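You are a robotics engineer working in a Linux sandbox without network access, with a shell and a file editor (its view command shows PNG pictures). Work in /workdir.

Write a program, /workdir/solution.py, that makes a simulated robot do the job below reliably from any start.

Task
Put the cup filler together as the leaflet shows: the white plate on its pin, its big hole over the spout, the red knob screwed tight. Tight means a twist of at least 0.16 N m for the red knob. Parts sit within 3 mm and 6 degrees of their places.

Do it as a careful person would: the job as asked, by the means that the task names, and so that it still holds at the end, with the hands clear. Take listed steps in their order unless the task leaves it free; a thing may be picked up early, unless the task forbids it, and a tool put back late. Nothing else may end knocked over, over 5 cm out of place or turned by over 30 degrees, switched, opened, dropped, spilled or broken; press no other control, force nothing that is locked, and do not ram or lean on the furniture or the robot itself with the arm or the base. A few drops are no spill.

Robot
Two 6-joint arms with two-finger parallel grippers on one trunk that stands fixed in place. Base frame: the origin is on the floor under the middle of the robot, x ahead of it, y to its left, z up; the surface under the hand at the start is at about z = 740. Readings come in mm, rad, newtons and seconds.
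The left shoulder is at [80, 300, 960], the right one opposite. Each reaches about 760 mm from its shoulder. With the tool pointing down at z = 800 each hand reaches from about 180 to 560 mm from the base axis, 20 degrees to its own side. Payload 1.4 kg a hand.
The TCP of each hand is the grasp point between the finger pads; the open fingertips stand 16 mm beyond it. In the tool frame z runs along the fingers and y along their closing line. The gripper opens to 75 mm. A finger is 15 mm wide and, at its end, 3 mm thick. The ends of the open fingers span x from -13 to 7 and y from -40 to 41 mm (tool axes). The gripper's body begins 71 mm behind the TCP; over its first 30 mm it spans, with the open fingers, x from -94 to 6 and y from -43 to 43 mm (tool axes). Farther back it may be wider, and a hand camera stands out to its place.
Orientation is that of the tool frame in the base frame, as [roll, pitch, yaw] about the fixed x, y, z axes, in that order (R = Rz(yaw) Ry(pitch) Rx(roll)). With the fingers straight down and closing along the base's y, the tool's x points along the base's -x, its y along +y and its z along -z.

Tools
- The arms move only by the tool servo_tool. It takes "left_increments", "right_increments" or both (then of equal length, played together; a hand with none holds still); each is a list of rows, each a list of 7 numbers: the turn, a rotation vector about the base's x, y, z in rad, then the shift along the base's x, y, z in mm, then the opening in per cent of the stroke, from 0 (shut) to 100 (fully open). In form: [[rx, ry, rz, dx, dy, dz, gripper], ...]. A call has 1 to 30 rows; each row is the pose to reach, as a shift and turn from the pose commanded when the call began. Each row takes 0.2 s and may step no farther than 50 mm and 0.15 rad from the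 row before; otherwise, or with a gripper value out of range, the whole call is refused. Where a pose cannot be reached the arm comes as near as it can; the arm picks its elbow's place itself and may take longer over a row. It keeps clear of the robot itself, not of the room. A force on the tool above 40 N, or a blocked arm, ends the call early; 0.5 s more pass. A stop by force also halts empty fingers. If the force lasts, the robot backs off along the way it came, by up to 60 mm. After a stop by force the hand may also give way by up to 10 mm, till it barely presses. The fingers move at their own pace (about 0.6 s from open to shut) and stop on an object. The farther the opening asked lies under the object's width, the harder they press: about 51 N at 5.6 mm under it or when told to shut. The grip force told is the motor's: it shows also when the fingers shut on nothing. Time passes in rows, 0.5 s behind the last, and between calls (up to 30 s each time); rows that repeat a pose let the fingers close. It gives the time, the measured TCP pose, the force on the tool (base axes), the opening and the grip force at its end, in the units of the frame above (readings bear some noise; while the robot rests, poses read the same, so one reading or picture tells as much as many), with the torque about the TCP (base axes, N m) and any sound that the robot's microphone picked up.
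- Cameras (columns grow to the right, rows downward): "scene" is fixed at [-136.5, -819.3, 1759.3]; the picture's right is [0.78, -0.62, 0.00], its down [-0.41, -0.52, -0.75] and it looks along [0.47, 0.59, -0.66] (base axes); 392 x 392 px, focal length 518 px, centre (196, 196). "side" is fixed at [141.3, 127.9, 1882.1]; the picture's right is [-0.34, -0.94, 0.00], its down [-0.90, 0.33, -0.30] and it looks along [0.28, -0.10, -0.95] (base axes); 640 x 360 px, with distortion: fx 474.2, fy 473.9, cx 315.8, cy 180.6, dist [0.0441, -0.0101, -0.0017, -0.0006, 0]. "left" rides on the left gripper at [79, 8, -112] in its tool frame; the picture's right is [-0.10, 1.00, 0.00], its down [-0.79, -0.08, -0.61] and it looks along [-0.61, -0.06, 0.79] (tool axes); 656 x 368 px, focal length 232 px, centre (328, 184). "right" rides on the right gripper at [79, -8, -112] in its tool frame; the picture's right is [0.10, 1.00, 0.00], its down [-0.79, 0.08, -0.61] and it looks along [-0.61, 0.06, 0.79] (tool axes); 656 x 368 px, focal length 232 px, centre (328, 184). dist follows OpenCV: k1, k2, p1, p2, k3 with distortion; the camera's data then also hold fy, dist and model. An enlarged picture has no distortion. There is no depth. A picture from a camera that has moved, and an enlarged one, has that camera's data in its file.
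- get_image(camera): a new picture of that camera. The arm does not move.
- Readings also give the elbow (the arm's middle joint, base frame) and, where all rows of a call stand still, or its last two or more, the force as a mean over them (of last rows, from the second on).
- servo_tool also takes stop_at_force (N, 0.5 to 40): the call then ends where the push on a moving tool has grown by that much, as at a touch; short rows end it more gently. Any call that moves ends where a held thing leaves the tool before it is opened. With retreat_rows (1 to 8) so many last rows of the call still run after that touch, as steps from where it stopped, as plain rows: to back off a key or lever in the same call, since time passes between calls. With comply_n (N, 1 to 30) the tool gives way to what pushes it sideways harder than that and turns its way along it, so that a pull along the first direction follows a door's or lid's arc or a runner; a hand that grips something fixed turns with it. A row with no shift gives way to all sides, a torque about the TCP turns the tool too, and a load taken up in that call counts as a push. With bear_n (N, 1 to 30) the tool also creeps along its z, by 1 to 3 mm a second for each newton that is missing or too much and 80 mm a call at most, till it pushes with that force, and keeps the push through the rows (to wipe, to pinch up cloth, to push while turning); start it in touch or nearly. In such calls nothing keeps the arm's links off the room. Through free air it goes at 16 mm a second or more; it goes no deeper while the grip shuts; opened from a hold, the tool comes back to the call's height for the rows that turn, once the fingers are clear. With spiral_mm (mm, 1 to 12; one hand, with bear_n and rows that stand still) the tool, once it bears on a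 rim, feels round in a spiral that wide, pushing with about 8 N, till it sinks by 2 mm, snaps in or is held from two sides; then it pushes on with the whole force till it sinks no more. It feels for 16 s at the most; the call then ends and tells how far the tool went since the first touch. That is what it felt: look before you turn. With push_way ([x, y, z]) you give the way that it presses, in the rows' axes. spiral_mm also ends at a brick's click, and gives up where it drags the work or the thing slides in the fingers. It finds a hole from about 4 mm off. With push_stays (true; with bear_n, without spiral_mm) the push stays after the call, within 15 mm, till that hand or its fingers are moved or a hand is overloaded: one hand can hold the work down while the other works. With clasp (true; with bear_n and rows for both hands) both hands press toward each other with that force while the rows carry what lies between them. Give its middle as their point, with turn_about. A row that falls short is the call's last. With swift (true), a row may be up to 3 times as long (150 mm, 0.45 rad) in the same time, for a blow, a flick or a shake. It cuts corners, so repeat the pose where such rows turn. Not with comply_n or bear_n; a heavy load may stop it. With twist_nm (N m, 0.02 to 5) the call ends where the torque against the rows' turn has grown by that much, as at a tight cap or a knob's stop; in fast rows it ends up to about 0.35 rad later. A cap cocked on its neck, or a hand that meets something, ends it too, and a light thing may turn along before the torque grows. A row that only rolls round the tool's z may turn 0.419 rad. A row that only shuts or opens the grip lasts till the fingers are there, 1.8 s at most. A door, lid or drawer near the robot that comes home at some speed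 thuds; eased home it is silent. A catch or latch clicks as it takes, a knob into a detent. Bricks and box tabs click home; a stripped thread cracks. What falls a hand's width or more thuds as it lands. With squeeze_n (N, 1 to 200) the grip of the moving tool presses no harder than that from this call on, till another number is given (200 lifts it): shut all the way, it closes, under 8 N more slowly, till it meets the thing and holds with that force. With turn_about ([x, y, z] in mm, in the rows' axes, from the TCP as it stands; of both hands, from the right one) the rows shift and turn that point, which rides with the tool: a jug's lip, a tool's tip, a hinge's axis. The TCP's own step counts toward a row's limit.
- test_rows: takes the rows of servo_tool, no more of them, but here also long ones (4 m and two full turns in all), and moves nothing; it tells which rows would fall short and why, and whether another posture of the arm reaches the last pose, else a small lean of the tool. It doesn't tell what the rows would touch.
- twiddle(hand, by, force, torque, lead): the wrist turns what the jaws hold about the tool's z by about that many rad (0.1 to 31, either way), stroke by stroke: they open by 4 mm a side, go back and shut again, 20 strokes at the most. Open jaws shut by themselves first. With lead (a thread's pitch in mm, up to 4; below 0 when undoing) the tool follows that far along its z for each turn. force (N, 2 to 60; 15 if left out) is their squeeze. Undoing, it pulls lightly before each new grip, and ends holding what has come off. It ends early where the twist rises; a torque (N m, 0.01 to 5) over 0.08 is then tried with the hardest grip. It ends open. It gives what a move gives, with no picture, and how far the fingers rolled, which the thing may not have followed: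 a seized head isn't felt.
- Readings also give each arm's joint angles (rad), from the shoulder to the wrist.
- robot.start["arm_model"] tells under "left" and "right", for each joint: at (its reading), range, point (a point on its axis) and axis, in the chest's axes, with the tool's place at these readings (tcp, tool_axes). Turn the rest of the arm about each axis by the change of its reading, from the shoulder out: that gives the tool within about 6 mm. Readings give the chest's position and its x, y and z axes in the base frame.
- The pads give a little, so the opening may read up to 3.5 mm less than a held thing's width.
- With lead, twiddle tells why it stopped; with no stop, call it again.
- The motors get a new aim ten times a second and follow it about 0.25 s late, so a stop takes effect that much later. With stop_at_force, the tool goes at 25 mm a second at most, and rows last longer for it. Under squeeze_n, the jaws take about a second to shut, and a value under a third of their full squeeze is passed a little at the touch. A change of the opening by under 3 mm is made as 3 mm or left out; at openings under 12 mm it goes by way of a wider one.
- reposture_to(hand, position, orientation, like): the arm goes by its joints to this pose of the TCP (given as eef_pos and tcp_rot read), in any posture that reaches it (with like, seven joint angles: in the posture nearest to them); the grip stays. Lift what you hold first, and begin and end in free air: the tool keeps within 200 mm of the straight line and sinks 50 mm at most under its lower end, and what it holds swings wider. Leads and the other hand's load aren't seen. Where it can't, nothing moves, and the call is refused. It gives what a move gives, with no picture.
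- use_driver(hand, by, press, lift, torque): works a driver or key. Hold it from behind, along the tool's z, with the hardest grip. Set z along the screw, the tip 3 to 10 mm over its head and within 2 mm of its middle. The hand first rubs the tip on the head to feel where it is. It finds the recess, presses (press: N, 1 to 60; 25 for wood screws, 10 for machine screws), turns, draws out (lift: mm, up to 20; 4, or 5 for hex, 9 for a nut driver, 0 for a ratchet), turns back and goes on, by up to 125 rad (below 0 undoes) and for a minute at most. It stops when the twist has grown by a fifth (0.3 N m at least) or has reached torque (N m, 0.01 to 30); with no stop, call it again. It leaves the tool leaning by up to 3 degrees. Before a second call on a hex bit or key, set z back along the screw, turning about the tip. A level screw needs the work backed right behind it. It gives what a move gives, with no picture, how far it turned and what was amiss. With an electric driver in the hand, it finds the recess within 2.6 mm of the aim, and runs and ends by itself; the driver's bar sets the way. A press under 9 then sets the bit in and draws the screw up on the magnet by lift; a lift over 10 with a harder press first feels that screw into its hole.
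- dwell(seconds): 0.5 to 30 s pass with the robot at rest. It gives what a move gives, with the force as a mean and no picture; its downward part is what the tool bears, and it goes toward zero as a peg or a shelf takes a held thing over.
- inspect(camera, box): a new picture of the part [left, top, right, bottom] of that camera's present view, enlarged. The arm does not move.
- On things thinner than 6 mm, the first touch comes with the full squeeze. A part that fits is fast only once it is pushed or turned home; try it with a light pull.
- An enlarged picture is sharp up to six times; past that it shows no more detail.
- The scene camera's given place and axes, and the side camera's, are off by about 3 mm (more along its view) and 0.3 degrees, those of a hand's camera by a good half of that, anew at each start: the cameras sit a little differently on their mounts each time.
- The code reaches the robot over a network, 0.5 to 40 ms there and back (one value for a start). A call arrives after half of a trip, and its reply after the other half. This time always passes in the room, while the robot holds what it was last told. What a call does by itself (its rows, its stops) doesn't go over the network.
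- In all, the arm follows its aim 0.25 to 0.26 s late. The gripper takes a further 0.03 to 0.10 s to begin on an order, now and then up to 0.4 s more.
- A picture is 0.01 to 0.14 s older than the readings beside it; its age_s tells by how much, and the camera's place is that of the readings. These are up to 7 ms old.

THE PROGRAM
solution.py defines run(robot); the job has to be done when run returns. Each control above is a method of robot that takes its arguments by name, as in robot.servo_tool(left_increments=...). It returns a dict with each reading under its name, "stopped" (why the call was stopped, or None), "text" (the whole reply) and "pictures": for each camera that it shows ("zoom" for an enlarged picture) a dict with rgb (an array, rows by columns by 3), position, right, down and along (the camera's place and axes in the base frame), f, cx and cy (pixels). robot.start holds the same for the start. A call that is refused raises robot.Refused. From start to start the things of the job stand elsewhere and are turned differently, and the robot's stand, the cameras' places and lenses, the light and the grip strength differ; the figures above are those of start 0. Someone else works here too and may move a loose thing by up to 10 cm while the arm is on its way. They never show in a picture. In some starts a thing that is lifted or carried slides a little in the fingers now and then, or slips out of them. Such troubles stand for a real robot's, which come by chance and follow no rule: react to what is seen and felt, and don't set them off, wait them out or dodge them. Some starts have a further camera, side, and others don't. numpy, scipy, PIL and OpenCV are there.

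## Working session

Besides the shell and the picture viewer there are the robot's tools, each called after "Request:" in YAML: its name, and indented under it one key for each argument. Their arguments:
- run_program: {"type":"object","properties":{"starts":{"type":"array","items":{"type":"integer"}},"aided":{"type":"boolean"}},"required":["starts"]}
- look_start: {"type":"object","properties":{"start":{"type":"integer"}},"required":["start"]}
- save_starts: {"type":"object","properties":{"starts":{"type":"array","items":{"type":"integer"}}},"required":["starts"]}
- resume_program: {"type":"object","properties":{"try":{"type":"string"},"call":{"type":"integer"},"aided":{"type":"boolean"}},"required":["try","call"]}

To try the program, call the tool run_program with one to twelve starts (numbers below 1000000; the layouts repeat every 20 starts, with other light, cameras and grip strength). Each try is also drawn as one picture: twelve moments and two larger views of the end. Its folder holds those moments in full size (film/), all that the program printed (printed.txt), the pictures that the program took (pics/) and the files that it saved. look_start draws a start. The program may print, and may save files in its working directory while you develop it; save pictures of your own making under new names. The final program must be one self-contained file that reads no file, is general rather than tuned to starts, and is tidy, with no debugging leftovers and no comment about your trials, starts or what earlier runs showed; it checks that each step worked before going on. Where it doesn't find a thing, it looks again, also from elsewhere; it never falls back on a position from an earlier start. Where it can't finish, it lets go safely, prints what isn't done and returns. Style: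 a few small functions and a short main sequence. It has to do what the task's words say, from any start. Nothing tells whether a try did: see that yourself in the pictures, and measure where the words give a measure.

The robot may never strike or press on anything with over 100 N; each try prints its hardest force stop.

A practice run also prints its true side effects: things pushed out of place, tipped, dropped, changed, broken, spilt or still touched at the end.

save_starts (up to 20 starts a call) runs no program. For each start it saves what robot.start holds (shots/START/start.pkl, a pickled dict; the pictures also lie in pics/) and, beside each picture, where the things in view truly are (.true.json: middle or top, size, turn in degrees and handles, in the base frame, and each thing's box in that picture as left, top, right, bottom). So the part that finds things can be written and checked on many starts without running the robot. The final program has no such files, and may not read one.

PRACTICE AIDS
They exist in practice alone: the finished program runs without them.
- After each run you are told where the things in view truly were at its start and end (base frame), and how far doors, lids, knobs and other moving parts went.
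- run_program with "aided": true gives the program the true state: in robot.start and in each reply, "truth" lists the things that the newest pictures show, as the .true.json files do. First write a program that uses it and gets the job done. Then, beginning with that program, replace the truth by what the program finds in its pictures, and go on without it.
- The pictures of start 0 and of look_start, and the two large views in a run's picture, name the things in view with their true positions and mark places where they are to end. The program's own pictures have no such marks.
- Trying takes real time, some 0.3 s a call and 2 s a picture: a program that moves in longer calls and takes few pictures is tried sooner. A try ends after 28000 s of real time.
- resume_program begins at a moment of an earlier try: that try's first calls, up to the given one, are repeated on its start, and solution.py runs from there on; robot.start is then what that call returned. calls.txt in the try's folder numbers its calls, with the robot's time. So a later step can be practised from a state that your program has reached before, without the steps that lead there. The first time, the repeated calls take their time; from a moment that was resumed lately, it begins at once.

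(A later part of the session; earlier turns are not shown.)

```bash
cd /workdir && ls && wc -l src/*.py && cat src/a_geometry.py src/b_shapes.py
```

```text
__pycache__
build.py
dev
pics
runs
shots
solution.py
src
start0
tab.py
   98 src/a_geometry.py
  115 src/b_shapes.py
  118 src/c_models.py
  285 src/d_vision.py
  181 src/e_arm.py
   87 src/f_scene.py
  187 src/g_cell.py
  347 src/h_job.py
 1418 total
"""Assemble the cup filler: spout, plate, wheel, four cups, knob, bridge, hopper.

The arms' readings are too coarse for the fits, so every move is steered by the hand
cameras: solid models of the machine and its parts are fitted to the edges in the pictures.
Lengths are in mm, angles in rad, poses are 4 x 4 matrices in the base frame.
"""
from collections import namedtuple
from contextlib import suppress
from functools import lru_cache
from itertools import product

import cv2
import numpy as np
from numpy.linalg import inv, norm
from scipy.spatial.transform import Rotation

DEG = np.pi / 180
UP = np.array([0.0, 0.0, 1.0])


class Trouble(Exception):
    """A step did not work out."""


# ---------------------------------------------------------------- poses

def turn(vector):
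    return cv2.Rodrigues(np.asarray(vector, float))[0]


def turn_of(R):
    return Rotation.from_matrix(R[:3, :3]).as_rotvec()


def pose(R=np.eye(3), p=(0, 0, 0)):
    T = np.eye(4)
    T[:3, :3], T[:3, 3] = R, p
    return T


def at(x=0, y=0, z=0, yaw=0):
    return pose(turn([0, 0, yaw]), (x, y, z))


def lifted(T, height):
    return at(z=height) @ T


def apply(T, P):
    return np.asarray(P, float) @ T[:3, :3].T + T[:3, 3]


def placed(poses, P):
    """The points as each of many poses places them."""
    return P @ poses[:, :3, :3].transpose(0, 2, 1) + poses[:, None, :3, 3]


def unit(v):
    return v / np.maximum(norm(v, axis=-1, keepdims=True), 1e-9)


def nudged(T, twist, pivot=None):
    """T turned by twist[:3] about the pivot (its own origin if none) and shifted by twist[3:]."""
    pivot = T[:3, 3] if pivot is None else pivot
    R = turn(twist[:3])
    return pose(R, pivot - R @ pivot + twist[3:]) @ T


def twist_between(A, B):
    """The twist that nudges pose A to pose B."""
    return np.r_[turn_of(B[:3, :3] @ A[:3, :3].T), B[:3, 3] - A[:3, 3]]


def yaw_of(T):
    return np.arctan2(T[1, 0] - T[0, 1], T[0, 0] + T[1, 1])


def tilt_of(T):
    return np.arccos(np.clip(T[2, 2], -1, 1))


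def stands(T):
    return tilt_of(T) < 30 * DEG


def heading_of(T):
    return np.arctan2(-T[0, 1], T[1, 1])


def wrap(angle, period=2 * np.pi):
    return (angle + period / 2) % period - period / 2


def tool(p, heading, lean):
    """A tool pose with a level closing line, whose fingers lean from straight down toward the heading."""
    return pose(turn([0, 0, heading]) @ turn([0, -lean, 0]) @ np.diag([-1.0, 1, -1]), p)


# ---------------------------------------------------------------- solid models

def solid(z0, z1, r0, r1=None, x=0, y=0, hx=0, hy=0, lobes=0, hole=0, rims='bt'):
    """An upright cone, or a box of half sizes hx, hy grown by the radius. rims: which outlines show."""
    return dict(z0=z0, z1=z1, r0=r0, r1=r0 if r1 is None else r1, x=x, y=y, hx=hx, hy=hy,
                lobes=lobes, hole=hole, rims=rims)


def has_corners(s):
    return s['hx'] > 0 and s['r1'] == 0


def rim_points(s, angle, level, corner=None):
    """Points of a solid's lower (level 0) or upper (level 1) outline."""
    corner = np.sign(np.c_[np.cos(angle), np.sin(angle)]) if corner is None else corner
    r = s['r%d' % level] + s['lobes'] * np.cos(8 * angle)
    return np.c_[s['x'] + corner[:, 0] * s['hx'] + r * np.cos(angle),
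                 s['y'] + corner[:, 1] * s['hy'] + r * np.sin(angle),
                 np.full(len(angle), s['z%d' % level], float)]


def rim_samples(s, level, step):
    """Evenly spread points of that outline, with their tangents."""
    P, D = [], []
    if not s['hx']:
        n = 4 * int(np.clip(s['r0'] * np.pi / 2 / step, 3, 22))
        angle = (np.arange(n) + 0.5) * 2 * np.pi / n
        P.append(rim_points(s, angle, level))
        D.append(unit(rim_points(s, angle + 1e-4, level) - P[0]))
    for k, (nx, ny) in enumerate([(1, 0), (0, 1), (-1, 0), (0, -1)]):
        half = s['hy'] if nx else s['hx']
        if half:
            n = int(np.clip(2 * half / step, 3, 36))
            t = (2 * np.arange(n) + 1) / n - 1
            P.append(rim_points(s, np.full(n, k * np.pi / 2), level, np.c_[nx + t * ny, ny + t * nx]))
            D.append(np.tile([-ny, nx, 0.0], (n, 1)))
    return np.vstack(P), np.vstack(D)


class Shape:
    """A union of solids less its holes; tells which edges a camera can see."""

    def __init__(self, solids, step=3.0):
        self.solids, self.step = solids, step
        self.table = {k: np.array([s[k] for s in solids], np.float32) for k in solids[0] if k != 'rims'}
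        self.height = float(self.table['z1'].max())
        found = []
        for s in solids:
            found += [rim_samples(s, level, step) for level in (0, 1) if 'bt'[level] in s['rims']]
            if has_corners(s) and s['rims']:
                found.append(self.uprights(s, (np.arange(4) + 0.5) * np.pi / 2))
        P, D = map(np.vstack, zip(*found))
        real = self.is_crease(P, D)
        self.P, self.D = P[real], D[real]
        self.bounds = np.array([P.min(0) - 1.5, P.max(0) + 1.5])

    def is_crease(self, P, D):
        a = unit(np.cross(D, np.where(np.abs(D[:, 2:]) < 0.5, UP, [1.0, 0, 0])))
        b = np.cross(D, a)
        inside = sum(self.distance(P + 0.5 * (a * np.cos(t) + b * np.sin(t))) < 0
                     for t in (np.arange(16) + 0.5) * np.pi / 8)
        return inside % 8 != 0

    def uprights(self, s, angle):
        low, high = rim_points(s, angle, 0), rim_points(s, angle, 1)
        n = int(np.clip((s['z1'] - s['z0']) / self.step * 1.3, 1, 30))
        t = (np.arange(n)[:, None] + 0.5) / n
        return (low[:, None] + (high - low)[:, None] * t).reshape(-1, 3), np.repeat(unit(high - low), n, 0)

    def edges(self, eye):
        """The creases, and the sides of the round solids as seen from the eye."""
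        P, D = [self.P], [self.D]
        angle = np.arange(97) * np.pi / 48 + 0.01
        for s in self.solids:
            if not (s['hole'] or has_corners(s) or s['z1'] - s['z0'] < 2.5):
                low = rim_points(s, angle, 0)
                out = np.cross(rim_points(s, angle + 1e-4, 0) - low, rim_points(s, angle, 1) - low)
                facing = ((eye - low) * out).sum(1)
                k = np.nonzero(facing[:-1] * facing[1:] < 0)[0]
                p, d = self.uprights(s, angle[k] + np.pi / 48 * facing[k] / (facing[k] - facing[k + 1]))
                P.append(p), D.append(d)
        return np.vstack(P), np.vstack(D)

    def resting(self, tilt):
        """Its pose, tilted so, with its lowest point at height 0 and its middle over the origin."""
        T = pose(turn([0, tilt, 0])) @ at(z=-self.height / 2)
        return lifted(T, -apply(T, self.P)[:, 2].min())

    def distance(self, P):
        """Rough signed distance of points from the surface."""
        t, P = self.table, P.astype(np.float32)
        dx, dy, z = P[:, :1] - t['x'], P[:, 1:2] - t['y'], P[:, 2:]
        qx, qy = np.abs(dx) - t['hx'], np.abs(dy) - t['hy']
        r = t['r0'] + (t['r1'] - t['r0']) * np.clip((z - t['z0']) / (t['z1'] - t['z0']), 0, 1)
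        if t['lobes'].any():
            r = r + t['lobes'] * np.cos(8 * np.arctan2(dy, dx))
        d = np.hypot(np.maximum(qx, 0), np.maximum(qy, 0)) + np.minimum(np.maximum(qx, qy), 0) - r
        d = np.maximum(d, np.maximum(t['z0'] - z, z - t['z1']) - t['hole'])
        hole = t['hole'] > 0
        body = d[:, ~hole].min(1)
        return np.maximum(body, -d[:, hole].min(1)) if hole.any() else body

    def hides(self, P, eye, margin=-0.12):
        """Whether the shape, grown by the margin, stands between each point and the eye."""
        way = unit(eye - P) + 1e-9
        walls = (self.bounds[:, None] - P) / way
        t = np.maximum(walls.min(0).max(1), 0.8 + 3 * max(margin, 0))
        end = np.minimum(walls.max(0).min(1), norm(eye - P, axis=1))
        hidden, live = np.zeros(len(P), bool), np.nonzero(t < end)[0]
        while len(live):
            d = self.distance(P[live] + way[live] * t[live, None]) - margin
            hidden[live[d < 0]] = True
            t[live] += np.maximum(0.9 * d, np.minimum(0.7 + 0.04 * t[live], 2.5))
            live = live[(d >= 0) & (t[live] < end[live])]
        return hidden
```

```bash
cd /workdir && cat src/c_models.py src/d_vision.py
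```

```text
# The machine's frame: origin on the table under the shaft, x from the spout's ring to the posts.
ARM = 48.0
QUARTERS = [(1, 0), (0, 1), (0, -1), (-1, 0)]
MACHINE = Shape(
    [solid(0, 6.5, 0, x=-4.6, hx=79.5, hy=117.6),
     solid(6.5, 102, 3, x=22.8, hx=35.8, hy=46.9, rims=''),
     solid(102, 103.7, 3, 2.2, x=22.8, hx=35.8, hy=46.9, rims='t'),
     solid(102, 105, 0, x=22.8, hx=34, hy=45, rims=''),
     solid(105, 145.4, 0, hx=6, hy=6),
     solid(145.4, 148.8, 1.6, 0, hx=4.4, hy=4.4, rims='t'),
     solid(148.8, 160.8, 3.9, rims=''),
     solid(160.8, 161.8, 3.9, 2.95, rims='t'),
     solid(105, 109.1, 2.95, x=20, y=-24),
     solid(109.1, 110.7, 2.95, 1.5, x=20, y=-24, rims='t'),
     solid(59, 66, 24, x=-ARM),
     solid(59, 66, 17.1, x=-ARM, hole=1),
     solid(59, 66, 0, x=-19, hx=8, hy=8, rims='')]
    + [s for y in (-100, 100) for s in (solid(6.5, 138.9, 7.95, x=ARM, y=y, rims='t'),
                                        solid(138.9, 161, 5, x=ARM, y=y, rims=''),
                                        solid(161, 164.9, 5, 3, x=ARM, y=y, rims='t'))], 4)
SPOUT = Shape([solid(0, 1.5, 14.4, 15.9, rims=''), solid(1.5, 20.3, 15.9, rims='b'), solid(20.3, 31.9, 21.1, 25, rims='b'),
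               solid(31.9, 57, 25, rims='t'), solid(31.9, 57, 21.8, hole=1, rims='t'),
               solid(20.3, 31.9, 13, 21.8, hole=1, rims=''), solid(0, 20.3, 13, hole=1, rims='b')])
PLATE = Shape([solid(0, 6, 76), solid(6, 22, 16), solid(0, 22, 9.3, hole=1),
               solid(0, 6, 17.9, x=-ARM, hole=1), solid(0, 6, 3.5, x=20, y=-24, hole=1)])
WHEEL = Shape([solid(0, 6, 76), solid(6, 21.2, 15, rims='b'), solid(21.2, 21.9, 15, 14.4, rims='t'),
               solid(0, 21.9, 0, hx=6.3, hy=6.3, hole=1)]
              + [solid(0, 6, 20.2, x=ARM * x, y=ARM * y, hole=1) for x, y in QUARTERS])
CUP = Shape([solid(0, 1.6, 17.6, 19.2, rims=''), solid(1.6, 21, 19.2, rims='b'), solid(21, 37, 22.7),
             solid(0, 37, 15.8, hole=1)])
KNOB = Shape([solid(0, 0.85, 14.4, 15.3, lobes=0.62, rims=''), solid(0.85, 18.8, 15.3, lobes=0.62),
              solid(18.8, 20, 15.3, 14.2, lobes=0.62, rims='t'), solid(0, 20, 4.05, hole=1)], 2.5)
BRIDGE = Shape([solid(14.1, 24, 28), solid(14.1, 24, 11, hy=100), solid(14.1, 24, 21.1, hole=1)]
               + [s for y in (-100, 100) for s in (solid(0, 14.1, 11, y=y, rims='b'), solid(0, 24, 5.5, y=y, hole=1))])
HOPPER = Shape([solid(0, 1.5, 18.5, 20, rims=''), solid(1.5, 12, 20, rims='b'), solid(12, 17.5, 26.2),
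                solid(17.5, 62, 21.7, 48.4, rims=''), solid(62, 92, 48.4, rims='t'),
                solid(62, 92, 45.2, hole=3, rims='t'),
                solid(17.5, 62, 18.7, 45.2, hole=1, rims=''), solid(0, 17.5, 17, hole=1, rims='b')])
TABLE, BASE = 740.0, 6.5

# A finger in the tool frame: z, x of its front edge, thickness. Its back edge lies at x = 7.5.
FINGER = np.array([(15, -3, 3), (8, -10, 5), (0, -18, 7.5), (-10, -28, 10.5), (-20, -38, 14), (-35, -56, 20), (-55, -95, 29)])
PINCH = np.array([2.0, 0, 10])


def gripper(gap):
    """Corner points, in the tool frame, of the two fingers, the slide and the motor."""
    fingers = [[(x, side * (gap / 2 + y), z) for z, front, thick in FINGER
                for x, y in ((7.5, 0), (7.5, thick), (front / 2, thick), (front, 0), (front, min(thick, 5)))]
               for side in (1, -1)]
    slide = [(x, y, z) for x in (6, -44, -94) for y in (-45, 0, 45) for z in (-57, -85)]
    motor = [(30 * np.cos(a) - 43, 30 * np.sin(a), z) for a in np.arange(8) * np.pi / 4 for z in (-85, -140, -190)]
    return [np.array(points, float) for points in (*fingers, slide, motor)]


@lru_cache(64)
def gripper_skin(gap):
    """Points spread over the gripper and its camera, in the tool frame."""
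    z = np.r_[15:-20:-3.5, -20:-56:-7]
    front, thick = (np.interp(-z, -FINGER[:, 0], FINGER[:, k]) for k in (1, 2))
    skin = [np.c_[7.5 + (front - 7.5) * t, side * (gap / 2 + out * thick * min(1, 2.3 - 2 * t)), z]
            for t in np.linspace(0, 1, 6) for out in (0, 1) for side in (1, -1)]
    skin += [np.mgrid[-94:7:11, -45:46:10, -85:-56:28].reshape(3, -1).T, gripper(gap)[3],
             np.mgrid[70:101:15, -20:21:10, -135:-104:15].reshape(3, -1).T, np.mgrid[0:70:10, 0:1, -118:-117].reshape(3, -1).T]
    return np.vstack(skin)


class Kind:
    """A kind of part. period: the turn after which it looks the same (0: any). colour: a test on r, g, b
    relative to the table's. holds: over which width, and at which spot (ahead, aside, up), the fingers can
    pinch it. gates: the heights over its seat at which it meets a guide. tilts: how it may lie after a fall."""

    def __init__(self, name, shape, count, period, colour, holds, gates, tilts):
        self.name, self.shape, self.count, self.period, self.colour = name, shape, count, period * DEG, colour
        self.holds, self.gates, self.size = holds, gates, norm(shape.P[:, :2], axis=1).max()
        self.fallen = [shape.resting(tilt * DEG) for tilt in tilts]
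        self.propped = [at(yaw=way * DEG) @ shape.resting(tilt * DEG) @ at(yaw=-way * DEG)
                        for tilt in (7, 15) for way in ((0,) if tilts else range(0, 360, 60))]

    def rested(self, T):
        """How a part comes to rest that is let go on the table at T."""
        middle = apply(T, self.shape.height / 2 * UP)
        return T if stands(T) else at(*middle[:2], TABLE, np.arctan2(T[1, 2], T[0, 2])) @ self.fallen[0]


def orange(r, g, b):
    return (r > 1.2 * g) & (g > 1.35 * b)


def grey(r, g, b):
    return (b > 1.06 * r) & (b < 1.7 * r) & (g > 0.35)


def blue(r, g, b):
    return (b > 2 * r) & (b > 1.4 * g)


def red(r, g, b):
    return (r > 1.6 * g) & (g < 1.35 * b)


def black(r, g, b):
    return (r < 0.62) & (b < 0.8) & (b < 1.8 * r)


def teal(r, g, b):
    return (g > 1.32 * r) & (b > g) & (b < 1.35 * g) & (g > 0.15)


KINDS = SPOUT_KIND, PLATE_KIND, WHEEL_KIND, CUP_KIND, KNOB_KIND, BRIDGE_KIND, HOPPER_KIND = (
    Kind('spout', SPOUT, 1, 0, orange, [(50, (0, 0, 44))], [20.3], [73, 180]),
    Kind('plate', PLATE, 1, 360, grey, [(32, (0, 0, 16))], [56.8, 43.8, 5.7], []),
    Kind('wheel', WHEEL, 1, 90, grey, [(30, (0, 0, 16))], [34.8, 21.8], []),
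    Kind('cup', CUP, 4, 0, blue, [(45.4, (0, 0, 30))], [21], [79, 180]),
    Kind('knob', KNOB, 1, 45, red, [(30, (0, 0, 11.5))], [12.9], [90]),
    Kind('bridge', BRIDGE, 1, 180, black, [(56, (0, 0, 20))], [26], []),
    Kind('hopper', HOPPER, 1, 0, grey, [(6.5, (11, 45.3, 80)), (6.5, (11, -45.3, 80)), (52.4, (0, 0, 14))], [12],
         [66, 180]))
# ---------------------------------------------------------------- fitting models to pictures

def doubt(tilt, yaw, xy, z):
    return np.array([tilt * DEG, tilt * DEG, yaw * DEG, xy, xy, z])


class Posed:
    """Something whose pose T is fitted. doubt: how far its pivot may be from where the anchor pose has it.
    After a fit, seen counts the edge points that were looked for and match is the share that was found."""

    def __init__(self, T, doubt=None, pivot=(0, 0, 0)):
        self.T, self.doubt, self.lever = T, doubt, at(*pivot)
        self.anchor = self.carrier = None
        self.match = self.seen = 0

    @property
    def pivot(self):
        return (self.T @ self.lever)[:3, 3]


class Body(Posed):
    def __init__(self, shape, T, doubt=None):
        super().__init__(T, doubt, (0, 0, shape.height / 2))
        self.shape = shape

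    def clearance(self, P, slack, enough=30.0):
        """How far the points, less their slack, stay from it; no more than enough is told."""
        P, (low, high) = apply(inv(self.T), P), self.shape.bounds
        near = np.maximum(low - P, P - high).max(1) - slack < enough
        return (self.shape.distance(P[near]) - slack[near]).min(initial=enough)


class Shot(Posed):
    """Pictures from one place of a camera."""

    def __init__(self, views, T, doubt=None, pivot=(0, 0, 0)):
        super().__init__(T, doubt, pivot)
        self.views = views


class View:
    """One picture. Pixel coordinates count from the middle of the first pixel."""

    def __init__(self, picture):
        self.rgb, self.f = picture['rgb'], picture['f']
        self.centre = np.array([picture['cx'], picture['cy']]) - 0.5
        u, _, w = np.linalg.svd(np.c_[picture['right'], picture['down'], picture['along']])
        self.told = pose(u @ w, picture['position'])
        self.size = np.array(self.rgb.shape[1::-1])
        self.smooth = cv2.GaussianBlur(self.rgb.astype(np.float32), (0, 0), 0.7)
        self.free = np.zeros(self.rgb.shape[:2], bool)
        self.free[4:-4, 4:-4] = True
        self.fields = {}

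    def cover_gripper(self, T, gap, margin=2.0):
        """Ignore what a gripper at pose T, in the camera's frame, may hide of the thing that it holds."""
        mask, pieces, sideways = np.zeros(self.free.shape, np.uint8), gripper(gap), T[:3, 1] @ unit(T[:3, 3])
        if abs(sideways) > 0.5:
            del pieces[int(sideways < 0)]
        for Q in (apply(T, piece) for piece in pieces):
            Q = Q[Q[:, 2] > 25]
            if len(Q) > 2:
                outline = [cv2.convexHull(np.round(self.pixels(Q)).astype(np.int32))]
                cv2.fillPoly(mask, outline, 1)
                cv2.polylines(mask, outline, True, 1, int(2 * margin * self.f / Q[:, 2].max()) + 3)
        self.free &= mask == 0
        return self

    def pixels(self, Q):
        """Where points given in the camera's frame appear."""
        return Q[..., :2] / np.maximum(Q[..., 2:], 1) * self.f + self.centre

    def index(self, uv):
        return (np.clip(uv[..., 1] + 0.5, 0, self.size[1] - 1).astype(int),
                np.clip(uv[..., 0] + 0.5, 0, self.size[0] - 1).astype(int))

    def field(self, reach):
        """For 12 directions, how clearly an edge of that direction passes within reach of each pixel."""
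        if reach not in self.fields:
            gx, gy = (cv2.Sobel(self.smooth, -1, *d, scale=1 / 8) for d in ((1, 0), (0, 1)))
            xx, xy, yy = (gx * gx).mean(2), (gx * gy).mean(2), (gy * gy).mean(2)
            strength, angle = np.sqrt(xx + yy), 0.5 * np.arctan2(2 * xy, xx - yy)
            strength = np.clip((strength - 1.2) / 6, 0, 1) * strength / (cv2.dilate(strength, np.ones((3, 3))) + 1e-3)
            kernel = cv2.getStructuringElement(cv2.MORPH_ELLIPSE, (2 * (reach // 2) + 1,) * 2)
            F = np.array([cv2.GaussianBlur(cv2.dilate(strength * np.exp(-(wrap(angle - k * np.pi / 12, np.pi) / 0.3) ** 2),
                                                      kernel), (0, 0), 0.4 * reach) for k in range(12)])
            self.fields[reach] = F - 0.7 * F.mean(0)
        return self.fields[reach]

    def support(self, poses, P, D, reach):
        """How well the edge points agree with the picture for each of many poses in the camera's frame."""
        scores, field = [], self.field(reach)
        for T in np.array_split(poses.astype(np.float32), len(poses) // 2000 + 1):
            R = T[:, :3, :3].transpose(0, 2, 1)
            Q = P.astype(np.float32) @ R + T[:, None, :3, 3]
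            uv = self.pixels(Q)
            along = self.pixels(Q + 0.5 * D.astype(np.float32) @ R) - uv
            way = np.round(np.arctan2(along[..., 0], -along[..., 1]) * 12 / np.pi).astype(int) % 12
            row, col = self.index(uv)
            free = self.free[row, col]
            scores.append((field[way, row, col] * free).sum(1) / np.maximum(free.sum(1), 0.6 * len(P)))
        return np.concatenate(scores)

    def steps_across(self, uv, normal, reach):
        """Offsets and strengths of the three clearest steps in colour along each normal."""
        s = np.arange(-reach - 1.5, reach + 1.6, 0.5)
        line = uv[:, None] + normal[:, None] * s[:, None]
        along = (normal[:, ::-1] * [1, -1])[:, None]
        colour = sum(cv2.remap(self.smooth, (line + k * along).astype(np.float32), None, cv2.INTER_LINEAR,
                               borderMode=cv2.BORDER_REPLICATE) for k in (-1.6, -0.5, 0.5, 1.6)) / 4
        slope = norm(colour[:, 2:] - colour[:, :-2], axis=2) / np.sqrt(3)
        slope = cv2.GaussianBlur(slope, (3, 1), 0)
        a, b, c = slope[:, :-2], slope[:, 1:-1], slope[:, 2:]
        peak = np.where((b > a) & (b >= c) & (b > 2.5), b, 0)
        offset = s[2:-2] + 0.25 * (a - c) / np.minimum(a - 2 * b + c, -1e-6)
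        best = np.argsort(-peak, axis=1)[:, :3]
        return np.take_along_axis(offset, best, 1), np.take_along_axis(peak, best, 1)


def visible_edges(body, view, camera, others=()):
    """The body's edge points and tangents, in its own frame, that the view should show."""
    eye = apply(inv(body.T), camera[:3, 3])
    P, D = body.shape.edges(eye)
    Q = apply(inv(camera) @ body.T, P)
    ok = (Q[:, 2] > 20) & view.free[view.index(view.pixels(Q))] & (np.abs((unit(eye - P) * D).sum(1)) < 0.97)
    ok[ok] = ~body.shape.hides(P[ok], eye)
    for other in others:
        if other is not body:
            back = inv(other.T)
            ok[ok] = ~other.shape.hides(apply(back @ body.T, P[ok]), apply(back, camera[:3, 3]), 0.3)
    return P[ok], D[ok]


class Track:
    """The edge points of one body in one view, with the steps in the picture that they may belong to."""

    def __init__(self, body, shot, view, others):
        self.body, self.shot, self.view = body, shot, view
        self.P, self.D = visible_edges(body, view, shot.T, others)

    def search(self, reach):
        T = inv(self.shot.T) @ self.body.T
        self.origin = self.view.pixels(apply(T, self.P))
        along = unit(self.view.pixels(apply(T, self.P + 0.05 * self.D)) - self.origin)
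        self.normal = along[:, ::-1] * [-1, 1]
        self.offset, self.peak = self.view.steps_across(self.origin, self.normal, reach + 1)

    def misfit(self, reach):
        """Each point's distance from its step, its weight, its place, and the distance's gradient in space."""
        X = apply(self.body.T, self.P)
        Q = apply(inv(self.shot.T), X)
        gap = self.offset - ((self.view.pixels(Q) - self.origin) * self.normal).sum(1)[:, None]
        best = np.where(self.peak > 0, (gap / reach) ** 2 - 0.15 * np.log1p(self.peak), 1e9).argmin(1)[:, None]
        gap, peak = np.take_along_axis(gap, best, 1)[:, 0], np.take_along_axis(self.peak, best, 1)[:, 0]
        weight = np.minimum(peak / 8, 1) * np.maximum(0, 1 - (gap / reach) ** 2) ** 2
        slope = np.c_[self.normal, -(self.normal * Q[:, :2]).sum(1) / Q[:, 2]] * self.view.f / Q[:, 2:]
        return gap, weight, X, slope @ self.shot.T[:3, :3].T


def refine(shots, bodies, others=(), reaches=(6, 4, 2.5, 1.6), held=()):
    """Move the cameras and bodies that are in doubt, and not held still, until the bodies' edges lie on the
    pictures' edges. A body with a carrier also moves along with that camera."""
    free = [t for t in shots + bodies if t.doubt is not None and t not in held]
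    slot = {t: slice(6 * i, 6 * i + 6) for i, t in enumerate(free)}
    anchors = {t: t.T if t.anchor is None else t.anchor for t in free}
    for stage, reach in enumerate(reaches):
        if stage in (0, 3):
            tracks = [Track(b, s, v, [*bodies, *others]) for s in shots for v in s.views for b in bodies]
            tracks = [t for t in tracks if len(t.P)]
        for track in tracks:
            track.search(reach)
        for _ in range(3 if free else 0):
            H, g = np.zeros((6 * len(free),) * 2), np.zeros(6 * len(free))
            for t, k in slot.items():
                H[k, k] += np.diag(t.doubt ** -2.0)
                g[k] += twist_between(t.T @ t.lever, anchors[t] @ t.lever) / t.doubt ** 2
            for track in tracks:
                gap, weight, X, slope = track.misfit(reach)
                J, weight = np.zeros((len(gap), len(g))), weight / (0.6 * reach) ** 2
                for t, sign in ((track.body, 1), (track.body.carrier, 1), (track.shot, -1)):
                    if t in slot:
                        J[:, slot[t]] += sign * np.c_[np.cross(X - t.pivot, slope), slope]
                H += J.T @ (J * weight[:, None])
                g += J.T @ (weight * gap)
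            step = np.linalg.solve(H, g)
            moves = {t: nudged(np.eye(4), step[k], t.pivot) for t, k in slot.items()}
            for t in free:
                carried = moves.get(t.carrier, np.eye(4))
                t.T, anchors[t] = carried @ moves[t] @ t.T, carried @ anchors[t]
    weights = [track.misfit(1.6)[1] for track in tracks]
    for t in shots + bodies:
        own = [w for w, track in zip(weights, tracks) if t in (track.body, track.shot)]
        t.seen = sum(map(len, own))
        t.match = sum(w.sum() for w in own) / max(t.seen, 1)


def scatter(T, doubt, pivot, count):
    """Poses spread at random round T."""
    twists = RANDOM.normal(size=(count, 6)) * doubt
    twists[0] = 0
    moves = np.tile(np.eye(4), (count, 1, 1))
    moves[:, :3, :3] = Rotation.from_rotvec(twists[:, :3]).as_matrix()
    moves[:, :3, 3] = pivot - moves[:, :3, :3] @ pivot + twists[:, 3:]
    return moves @ T


RANDOM = np.random.default_rng(0)


def thinned(P, D, count):
    k = np.linspace(0, len(P) - 1, min(count, len(P))).astype(int)
    return P[k], D[k]


def best_of(thing, starts, shot, bodies, others, reaches=(8, 6, 4, 2.5, 1.6)):
    """Refine the pose of a shot or body alone from several starts and keep the one that matches best."""
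    anchor, results = thing.anchor, []
    thing.anchor = thing.T if anchor is None else anchor
    for T in starts:
        thing.T = T
        refine([shot], bodies, others, reaches, held=[t for t in [shot] + bodies if t is not thing])
        results.append((thing.match, thing.seen, thing.T))
    thing.match, thing.seen, thing.T = max(results, key=lambda r: r[0] * r[1] / (r[1] + 30))
    thing.anchor = anchor
    return thing.match


def likeliest(view, poses, P, D, reach, keep, bonus=0):
    """Indices of the best supported poses (in the camera's frame) that differ visibly from each other."""
    order = np.argsort(-view.support(poses, P, D, reach) - bonus)[:200]
    uv = view.pixels(placed(poses[order], P[::4]))
    chosen = []
    for i in range(len(order)):
        if len(chosen) < keep and all(norm(uv[i] - uv[j], axis=1).mean() > reach for j in chosen):
            chosen.append(i)
    return order[chosen]


def outline(shot, bodies, others):
    """Some of the bodies' edge points and tangents that the shot should show, in the base frame."""
    edges = [(b.T, *visible_edges(b, shot.views[0], shot.T, [*bodies, *others])) for b in bodies]
    return thinned(np.vstack([apply(T, P) for T, P, _ in edges]), np.vstack([D @ T[:3, :3].T for T, _, D in edges]), 150)


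def locate_camera(shot, bodies, others=(), count=12000):
    """Search the whole of the shot's doubt for the camera pose that shows the bodies as they are."""
    P, D = outline(shot, bodies, others)
    shot.match = 0.0
    if len(P) >= 60:
        cameras = scatter(shot.T, shot.doubt, shot.pivot, count)
        best_of(shot, cameras[likeliest(shot.views[0], inv(cameras), P, D, 6, 3)], shot, bodies, others)
    return shot.match


def locate_body(shot, body, others=(), count=6000, along=np.zeros(3)):
    """Search the whole of the body's doubt, and some way along a line, for the pose in which the shot shows it."""
    view = shot.views[0]
    P, D = thinned(*visible_edges(body, view, shot.T, others), 140)
    body.match = 0.0
    if len(P) >= 20:
        poses = scatter(body.T, body.doubt, body.pivot, count)
        poses[:, :3, 3] += RANDOM.normal(size=(count, 1)) * along
        best_of(body, poses[likeliest(view, inv(shot.T) @ poses, P, D, 6, 4)], shot, [body], others)
    return body.match



def place_hand(own, across, part, bodies, others):
    """Find where a camera and the part that it carries stand, by its own view of the bodies and another of the part."""
    part.carrier, camera, carried, results = own, own.T, part.T, []
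    for spread in (0, 1, 2.5):
        own.T, part.T, moves = camera, carried, np.eye(4)[None]
        P, D = outline(own, bodies, [part])
        if spread and len(P) > 20:
            moves, seen = scatter(moves[0], own.doubt * spread, own.pivot, 20000), outline(across, [part], bodies)
            bonus = 0.5 * across.views[0].support(inv(across.T) @ moves, *seen, 4) if len(seen[0]) > 10 else 0
            moves = moves[likeliest(own.views[0], inv(moves @ camera), P, D, 8, 3, bonus)]
        for move in moves:
            own.T, part.T = move @ camera, move @ carried
            refine([own, across], bodies + [part], others, (9, 6, 4, 2.5), held=bodies + [across])
            results.append((own.match + part.match, own.T, part.T))
        if max(r[0] for r in results) > 1.35:
            break
    _, own.T, part.T = max(results, key=lambda r: r[0])
    part.carrier = None
```

```bash
cd /workdir && cat src/e_arm.py src/f_scene.py
```

```text
# ---------------------------------------------------------------- the arms

STROKE = 75.0
LEVER = np.array([200.0, 200, 200, 1, 1, 1])


class Chain:
    """An arm's joints as the robot describes them."""

    def __init__(self, model, chest):
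        self.joints = [i for i, axis in enumerate(model['axis']) if norm(axis) > 0.5]
        self.rest, self.limits, self.axes, self.points = (
            np.array(model[k], float)[self.joints] for k in ('at', 'range', 'axis', 'point'))
        self.axes, self.chest = unit(self.axes), chest
        self.tcp = pose(Rotation.from_matrix(np.transpose(model['tool_axes'])).as_matrix(), model['tcp'])
        self.shoulder = apply(chest, self.points[0])

    def forward(self, q):
        """The tool's pose, and its twist for each joint."""
        T, axes, points = self.chest, [], []
        for axis, point, angle in zip(self.axes, self.points, q - self.rest):
            axes.append(T[:3, :3] @ axis), points.append(apply(T, point))
            R = turn(axis * angle)
            T = T @ pose(R, point - R @ point)
        T = T @ self.tcp
        return T, np.c_[axes, np.cross(axes, T[:3, 3] - points)].T

    def solve(self, goal, q):
        """Joint angles near q for the goal, and by how much they miss it."""
        for _ in range(25):
            T, J = self.forward(q)
            miss, J = twist_between(T, goal) * LEVER, J * LEVER[:, None]
            if norm(miss) < 0.02:
                break
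            step = np.linalg.solve(J.T @ J + 25 * np.eye(6), J.T @ miss)
            q = q + step * min(1, 0.4 / np.abs(step).max())
        return q, norm(miss)


class Arm:
    """One arm. It learns from sightings how its true pose T differs from its readings, and moves by true poses."""

    PRIOR = np.r_[[4 * DEG] * 6, doubt(0.5, 0.5, 30, 15), doubt(1, 1, 4, 4)]
    NOISE = doubt(0.5, 0.5, 2.5, 2.5)

    def __init__(self, robot, hand):
        start = robot.start
        self.robot, self.hand, self.side = robot, hand, 1 if hand == 'left' else -1
        self.chain = Chain(start['arm_model'][hand], pose(np.transpose(start['chest axes']), start['chest position']))
        self.errors, self.spread, self.sightings = np.zeros(18), np.diag(self.PRIOR ** 2), []
        self.leftover, self.opening, self.load = (np.zeros(6), np.zeros(3)), STROKE, None
        self.mishaps = []
        self.take(start)
        self.mount = inv(self.read) @ View(start['pictures'][hand]).told

    def take(self, reply):
        value = {k[len(self.hand) + 1:]: v for k, v in reply.items() if k.startswith(self.hand + '_')}
        self.read = pose(Rotation.from_euler('xyz', value['tcp_rot']).as_matrix(), value['eef_pos'])
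        self.q = self.chain.solve(self.read, np.array(value['joint angles'])[self.chain.joints])[0]
        self.gap, self.force, self.torque = value['finger_gap'], value['wrist_force'], value['wrist_torque']
        self.reply, modelled = reply, self.model(self.q)[0]
        self.T = nudged(modelled, self.unmodelled(modelled))

    def mounts(self):
        return nudged(np.eye(4), self.errors[6:12], self.chain.shoulder), nudged(np.eye(4), self.errors[12:])

    def model(self, q):
        """The true pose at these readings, and its twist for each of the errors."""
        base, tip = self.mounts()
        T, J = self.chain.forward(q + self.errors[:6])
        T, by_base = base @ T @ tip, np.eye(6)
        by_base[3:, :3] = np.cross(np.eye(3), T[:3, 3] - self.chain.shoulder).T
        return T, np.c_[J, by_base, np.kron(np.eye(2), T[:3, :3])]

    def unmodelled(self, T):
        """What the model missed at the last sighting, fading with the distance from there."""
        twist, where = self.leftover
        return twist * np.exp(-(norm(T[:3, 3] - where) / 200) ** 4)

    def sighted(self, T, learn=False):
        """Take note that the tool truly stands at T."""
        if learn:
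            self.sightings = [s for s in self.sightings if norm(s[0] - self.q) > 0.2] + [(self.q, T)]
            for _ in range(3):
                H, g = np.diag(self.PRIOR ** -2), -self.errors / self.PRIOR ** 2
                for q, seen in self.sightings:
                    modelled, J = self.model(q)
                    H += (J.T / self.NOISE ** 2) @ J
                    g += (J.T / self.NOISE ** 2) @ twist_between(modelled, seen)
                self.spread = inv(H)
                self.errors += self.spread @ g
        self.T = T
        self.rely_on(self.q, T)

    def rely_on(self, q, T):
        self.leftover = twist_between(self.model(q)[0], T), T[:3, 3]

    def doubt(self):
        J = self.model(self.q)[1]
        return np.sqrt(np.diag(J @ self.spread @ J.T) + (1.5 * self.NOISE) ** 2)

    def joints_for(self, T, q=None):
        """The joint readings at which the tool truly stands at T, and by how much they miss it."""
        base, tip = self.mounts()
        goal = inv(base) @ nudged(T, -self.unmodelled(T)) @ inv(tip)
        q, miss = self.chain.solve(goal, (self.q if q is None else q) + self.errors[:6])
        return q - self.errors[:6], miss

    def room(self, T):
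        """How far, in rad, the joints stay from their limits and the elbow from straight at T."""
        q, miss = self.joints_for(T, self.chain.rest)
        limits = self.chain.limits
        return -1.0 if miss > 1 else min((q - limits[:, 0]).min(), (limits[:, 1] - q).min(), q[2] - 0.5)

    def rows(self, twists):
        return {self.hand + '_increments': [[*map(float, twist), 100 * self.opening / STROKE] for twist in twists]}

    def nears_body(self, *poses):
        """Whether the way through these poses has less than 20 mm to spare before the robot's body."""
        joints = (self.joints_for(at(x=-20) @ T, self.chain.rest)[0] for T in poses)
        return 'body' in self.robot.test_rows(**self.rows(twist_between(self.read, self.chain.forward(q)[0]) for q in joints))['text']

    def play(self, twists, **options):
        self.take(self.robot.servo_tool(**self.rows(twists), **options))
        return self.reply['stopped']

    def move(self, *poses, pace=35.0, rest=2, **options):
        """Go through these poses by pace mm a row; the other arm makes way if need be. Returns why it stopped, if so."""
        path, q = [self.read], self.q
        for T in poses:
            q, last = self.joints_for(T, q)[0], path[-1]
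            way = twist_between(last, self.chain.forward(q)[0])
            n = int(max(norm(way[3:]) / pace, norm(way[:3]) / 0.11) + 1)
            path += [nudged(last, way * k / n) for k in range(1, n + 1)]
        for _ in range(12):
            rows, path = path[1:29], path[28:]
            stopped = self.play([twist_between(self.read, T) for T in rows + rows[-1:] * rest], **options)
            if 'other arm' in self.reply['text'] and not stopped:
                self.mate.play([np.array([0, 0, 0, -10, -20 * self.side, 5]) * k for k in (1, 2, 2, 2)])
                if 'other arm' in self.mate.reply['text']:
                    break
                path = rows + path[1:]
                nearest = int(np.argmin([norm(twist_between(self.read, T) * LEVER) for T in path]))
                path = [self.read, *path[nearest:]]
            if stopped or len(path) < 2:
                return stopped
        raise Trouble("the arms are in each other's way")

    def grip(self, opening, squeeze=200):
        self.opening = float(np.clip(opening, 0, STROKE))
        self.play([np.zeros(6)] * 3, squeeze_n=squeeze)

    def holds(self):
        return self.load is not None and self.gap > 0.6 and abs(self.gap - self.load.width) < 6

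    def check_hold(self):
        if self.load and self.load.source and not self.holds():
            raise Trouble(f'the {self.load.kind.name} is not in the fingers')

    def view(self, picture):
        return View(picture).cover_gripper(inv(self.mount), self.gap)

    def shot(self):
        """The camera's whole picture."""
        picture = self.robot.get_image(camera=self.hand)['pictures'][self.hand]
        self.wide = self.view(picture)
        return Shot([self.wide], self.T @ self.mount, self.doubt(), inv(self.mount)[:3, 3])

    def closeup(self, camera, point, radius):
        """An enlarged picture round a point, for the camera's true pose."""
        Q, size = apply(inv(camera), point), self.wide.size
        half = size / size[1] * np.clip(self.wide.f * radius / max(Q[2], 50), size[1] / 10, size[1] / 2.5)
        middle = np.clip(self.wide.pixels(Q), half, size - half)
        box = [int(v) for v in np.r_[middle - half, middle + half]]
        return self.view(self.robot.inspect(camera=self.hand, box=box)['pictures']['zoom'])

    def aimed(self, eye, target):
        """The tool pose that puts the camera at the eye, with the target clear of the fingers."""
        way = np.subtract(target, eye)
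        T = tool(eye, np.arctan2(way[1], way[0]), np.arctan2(norm(way[:2]), -way[2]) - 18 * DEG)
        return T @ at(*-self.mount[:3, 3])
# ---------------------------------------------------------------- finding things

GRID = np.mgrid[180:860:5, -640:640:5, TABLE:TABLE + 1].reshape(3, -1).T
STANDING, LYING = doubt(0.05, 10, 8, 0.1), doubt(5, 10, 8, 1.5)


class Part(Body):
    """A part. While it is in the fingers: held is its pose in the tool frame and width the gap that it fills."""

    def __init__(self, kind, T):
        super().__init__(kind.shape, T)
        self.kind, self.held, self.width, self.source = kind, None, None, None
        self.unsure(self.play())

    def play(self):
        return STANDING if tilt_of(self.T) < 1.5 * DEG else LYING

    def unsure(self, doubt):
        round_in_plan = not self.kind.period and abs(self.T[2, 2]) > 0.95
        self.doubt = doubt * (1, 1, 1e-3 if round_in_plan else 1, 1, 1, 1)


def floor(machine):
    """Points spread over the table and the machine's base."""
    return GRID + np.outer(MACHINE.distance(apply(inv(machine.T), GRID + UP)) < 0, BASE * UP)


def facing(places, eye):
    """Upright frames at the places whose x axes point away from the eye."""
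    T = np.tile(np.eye(4), (len(places), 1, 1))
    ahead = unit((places - eye) * (1, 1, 0))
    T[:, :3, 0], T[:, :3, 1], T[:, :3, 3] = ahead, np.cross(UP, ahead), places
    return T


def spot_machine(shot):
    """The machine as it stands before the shot's camera, found from the largest teal patch."""
    view = shot.views[0]
    mask = teal(*table_colours(view, shot.T)) & view.free
    count, _, stats, middles = cv2.connectedComponentsWithStats(mask.astype(np.uint8))
    if count < 2 or stats[1:, 4].max() < 150:
        return None
    patch = 1 + stats[1:, 4].argmax()
    ray = shot.T[:3, :3] @ np.r_[(middles[patch] - view.centre) / view.f, 1]
    for area in (11000, 8000, 14000):
        way = ray * view.f * np.sqrt(area * norm(ray) / stats[patch, 4])
        machine = Body(MACHINE, at(*(shot.T[:3, 3] + way - (20, 0, 60))), doubt(7, 8, 12, 12))
        if locate_body(shot, machine, count=50000, along=0.1 * way) > 0.5:
            return machine
    return None


def table_colours(view, camera):
    """The picture's r, g and b relative to the table's."""
    Q = apply(inv(camera), GRID[::7])
    index = view.index(view.pixels(Q))
    shown = view.free[index] & (Q[:, 2] > 50) & (GRID[::7, 0] > 280) & (GRID[::7, 0] < 700)
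    return np.moveaxis(view.smooth / np.median(view.smooth[index][shown], axis=0), 2, 0)


def spot_parts(shot, kind, rest, places, others):
    """Parts of this kind that the shot seems to show, resting in this way at some of the places."""
    view, back = shot.views[0], inv(shot.T)
    mask = cv2.dilate((kind.colour(*table_colours(view, shot.T)) & view.free).astype(np.uint8), np.ones((3, 3)))
    near = cv2.dilate(mask, np.ones((25, 25))) & view.free
    Q = apply(back, places + kind.shape.height / 2 * UP)
    places = places[(near[view.index(view.pixels(Q))] > 0) & (Q[:, 2] > 50) & (norm(Q, axis=1) < 650)]
    frames = back @ facing(places, shot.T[:3, 3])
    period = kind.period if abs(rest[2, 2]) > 0.999 else 2 * np.pi
    poses, support, found = [], [], []
    for yaw in np.arange(0, max(period, 0.01), 6.5 / min(kind.size, 111 if kind is BRIDGE_KIND else 40)):
        T = at(yaw=yaw) @ rest
        eye = apply(inv(T), (-300, 0, 280))
        P, D = kind.shape.edges(eye)
        shown = ~kind.shape.hides(P, eye)
        P, D = thinned(P[shown], D[shown], 80)
        upper, T = P[np.argsort(-P @ T[2, :3], kind='stable')[:48:4]], frames @ T
        T = T[mask[view.index(view.pixels(placed(T, upper)))].mean(1) > 0.45]
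        poses.append(T), support.append(view.support(T, P, D, 4))
    poses, support = np.concatenate(poses), np.concatenate(support)
    while len(poses) and support.max() > 0.06 and len(found) < kind.count + 2:
        part = Part(kind, shot.T @ poses[support.argmax()])
        apart = norm(poses[:, :3, 3] - poses[support.argmax(), :3, 3], axis=1) > 20
        poses, support = poses[apart], support[apart]
        best_of(part, [part.T], shot, [part], others, (5, 3, 2, 1.6))
        found.append(part)
    return found
```

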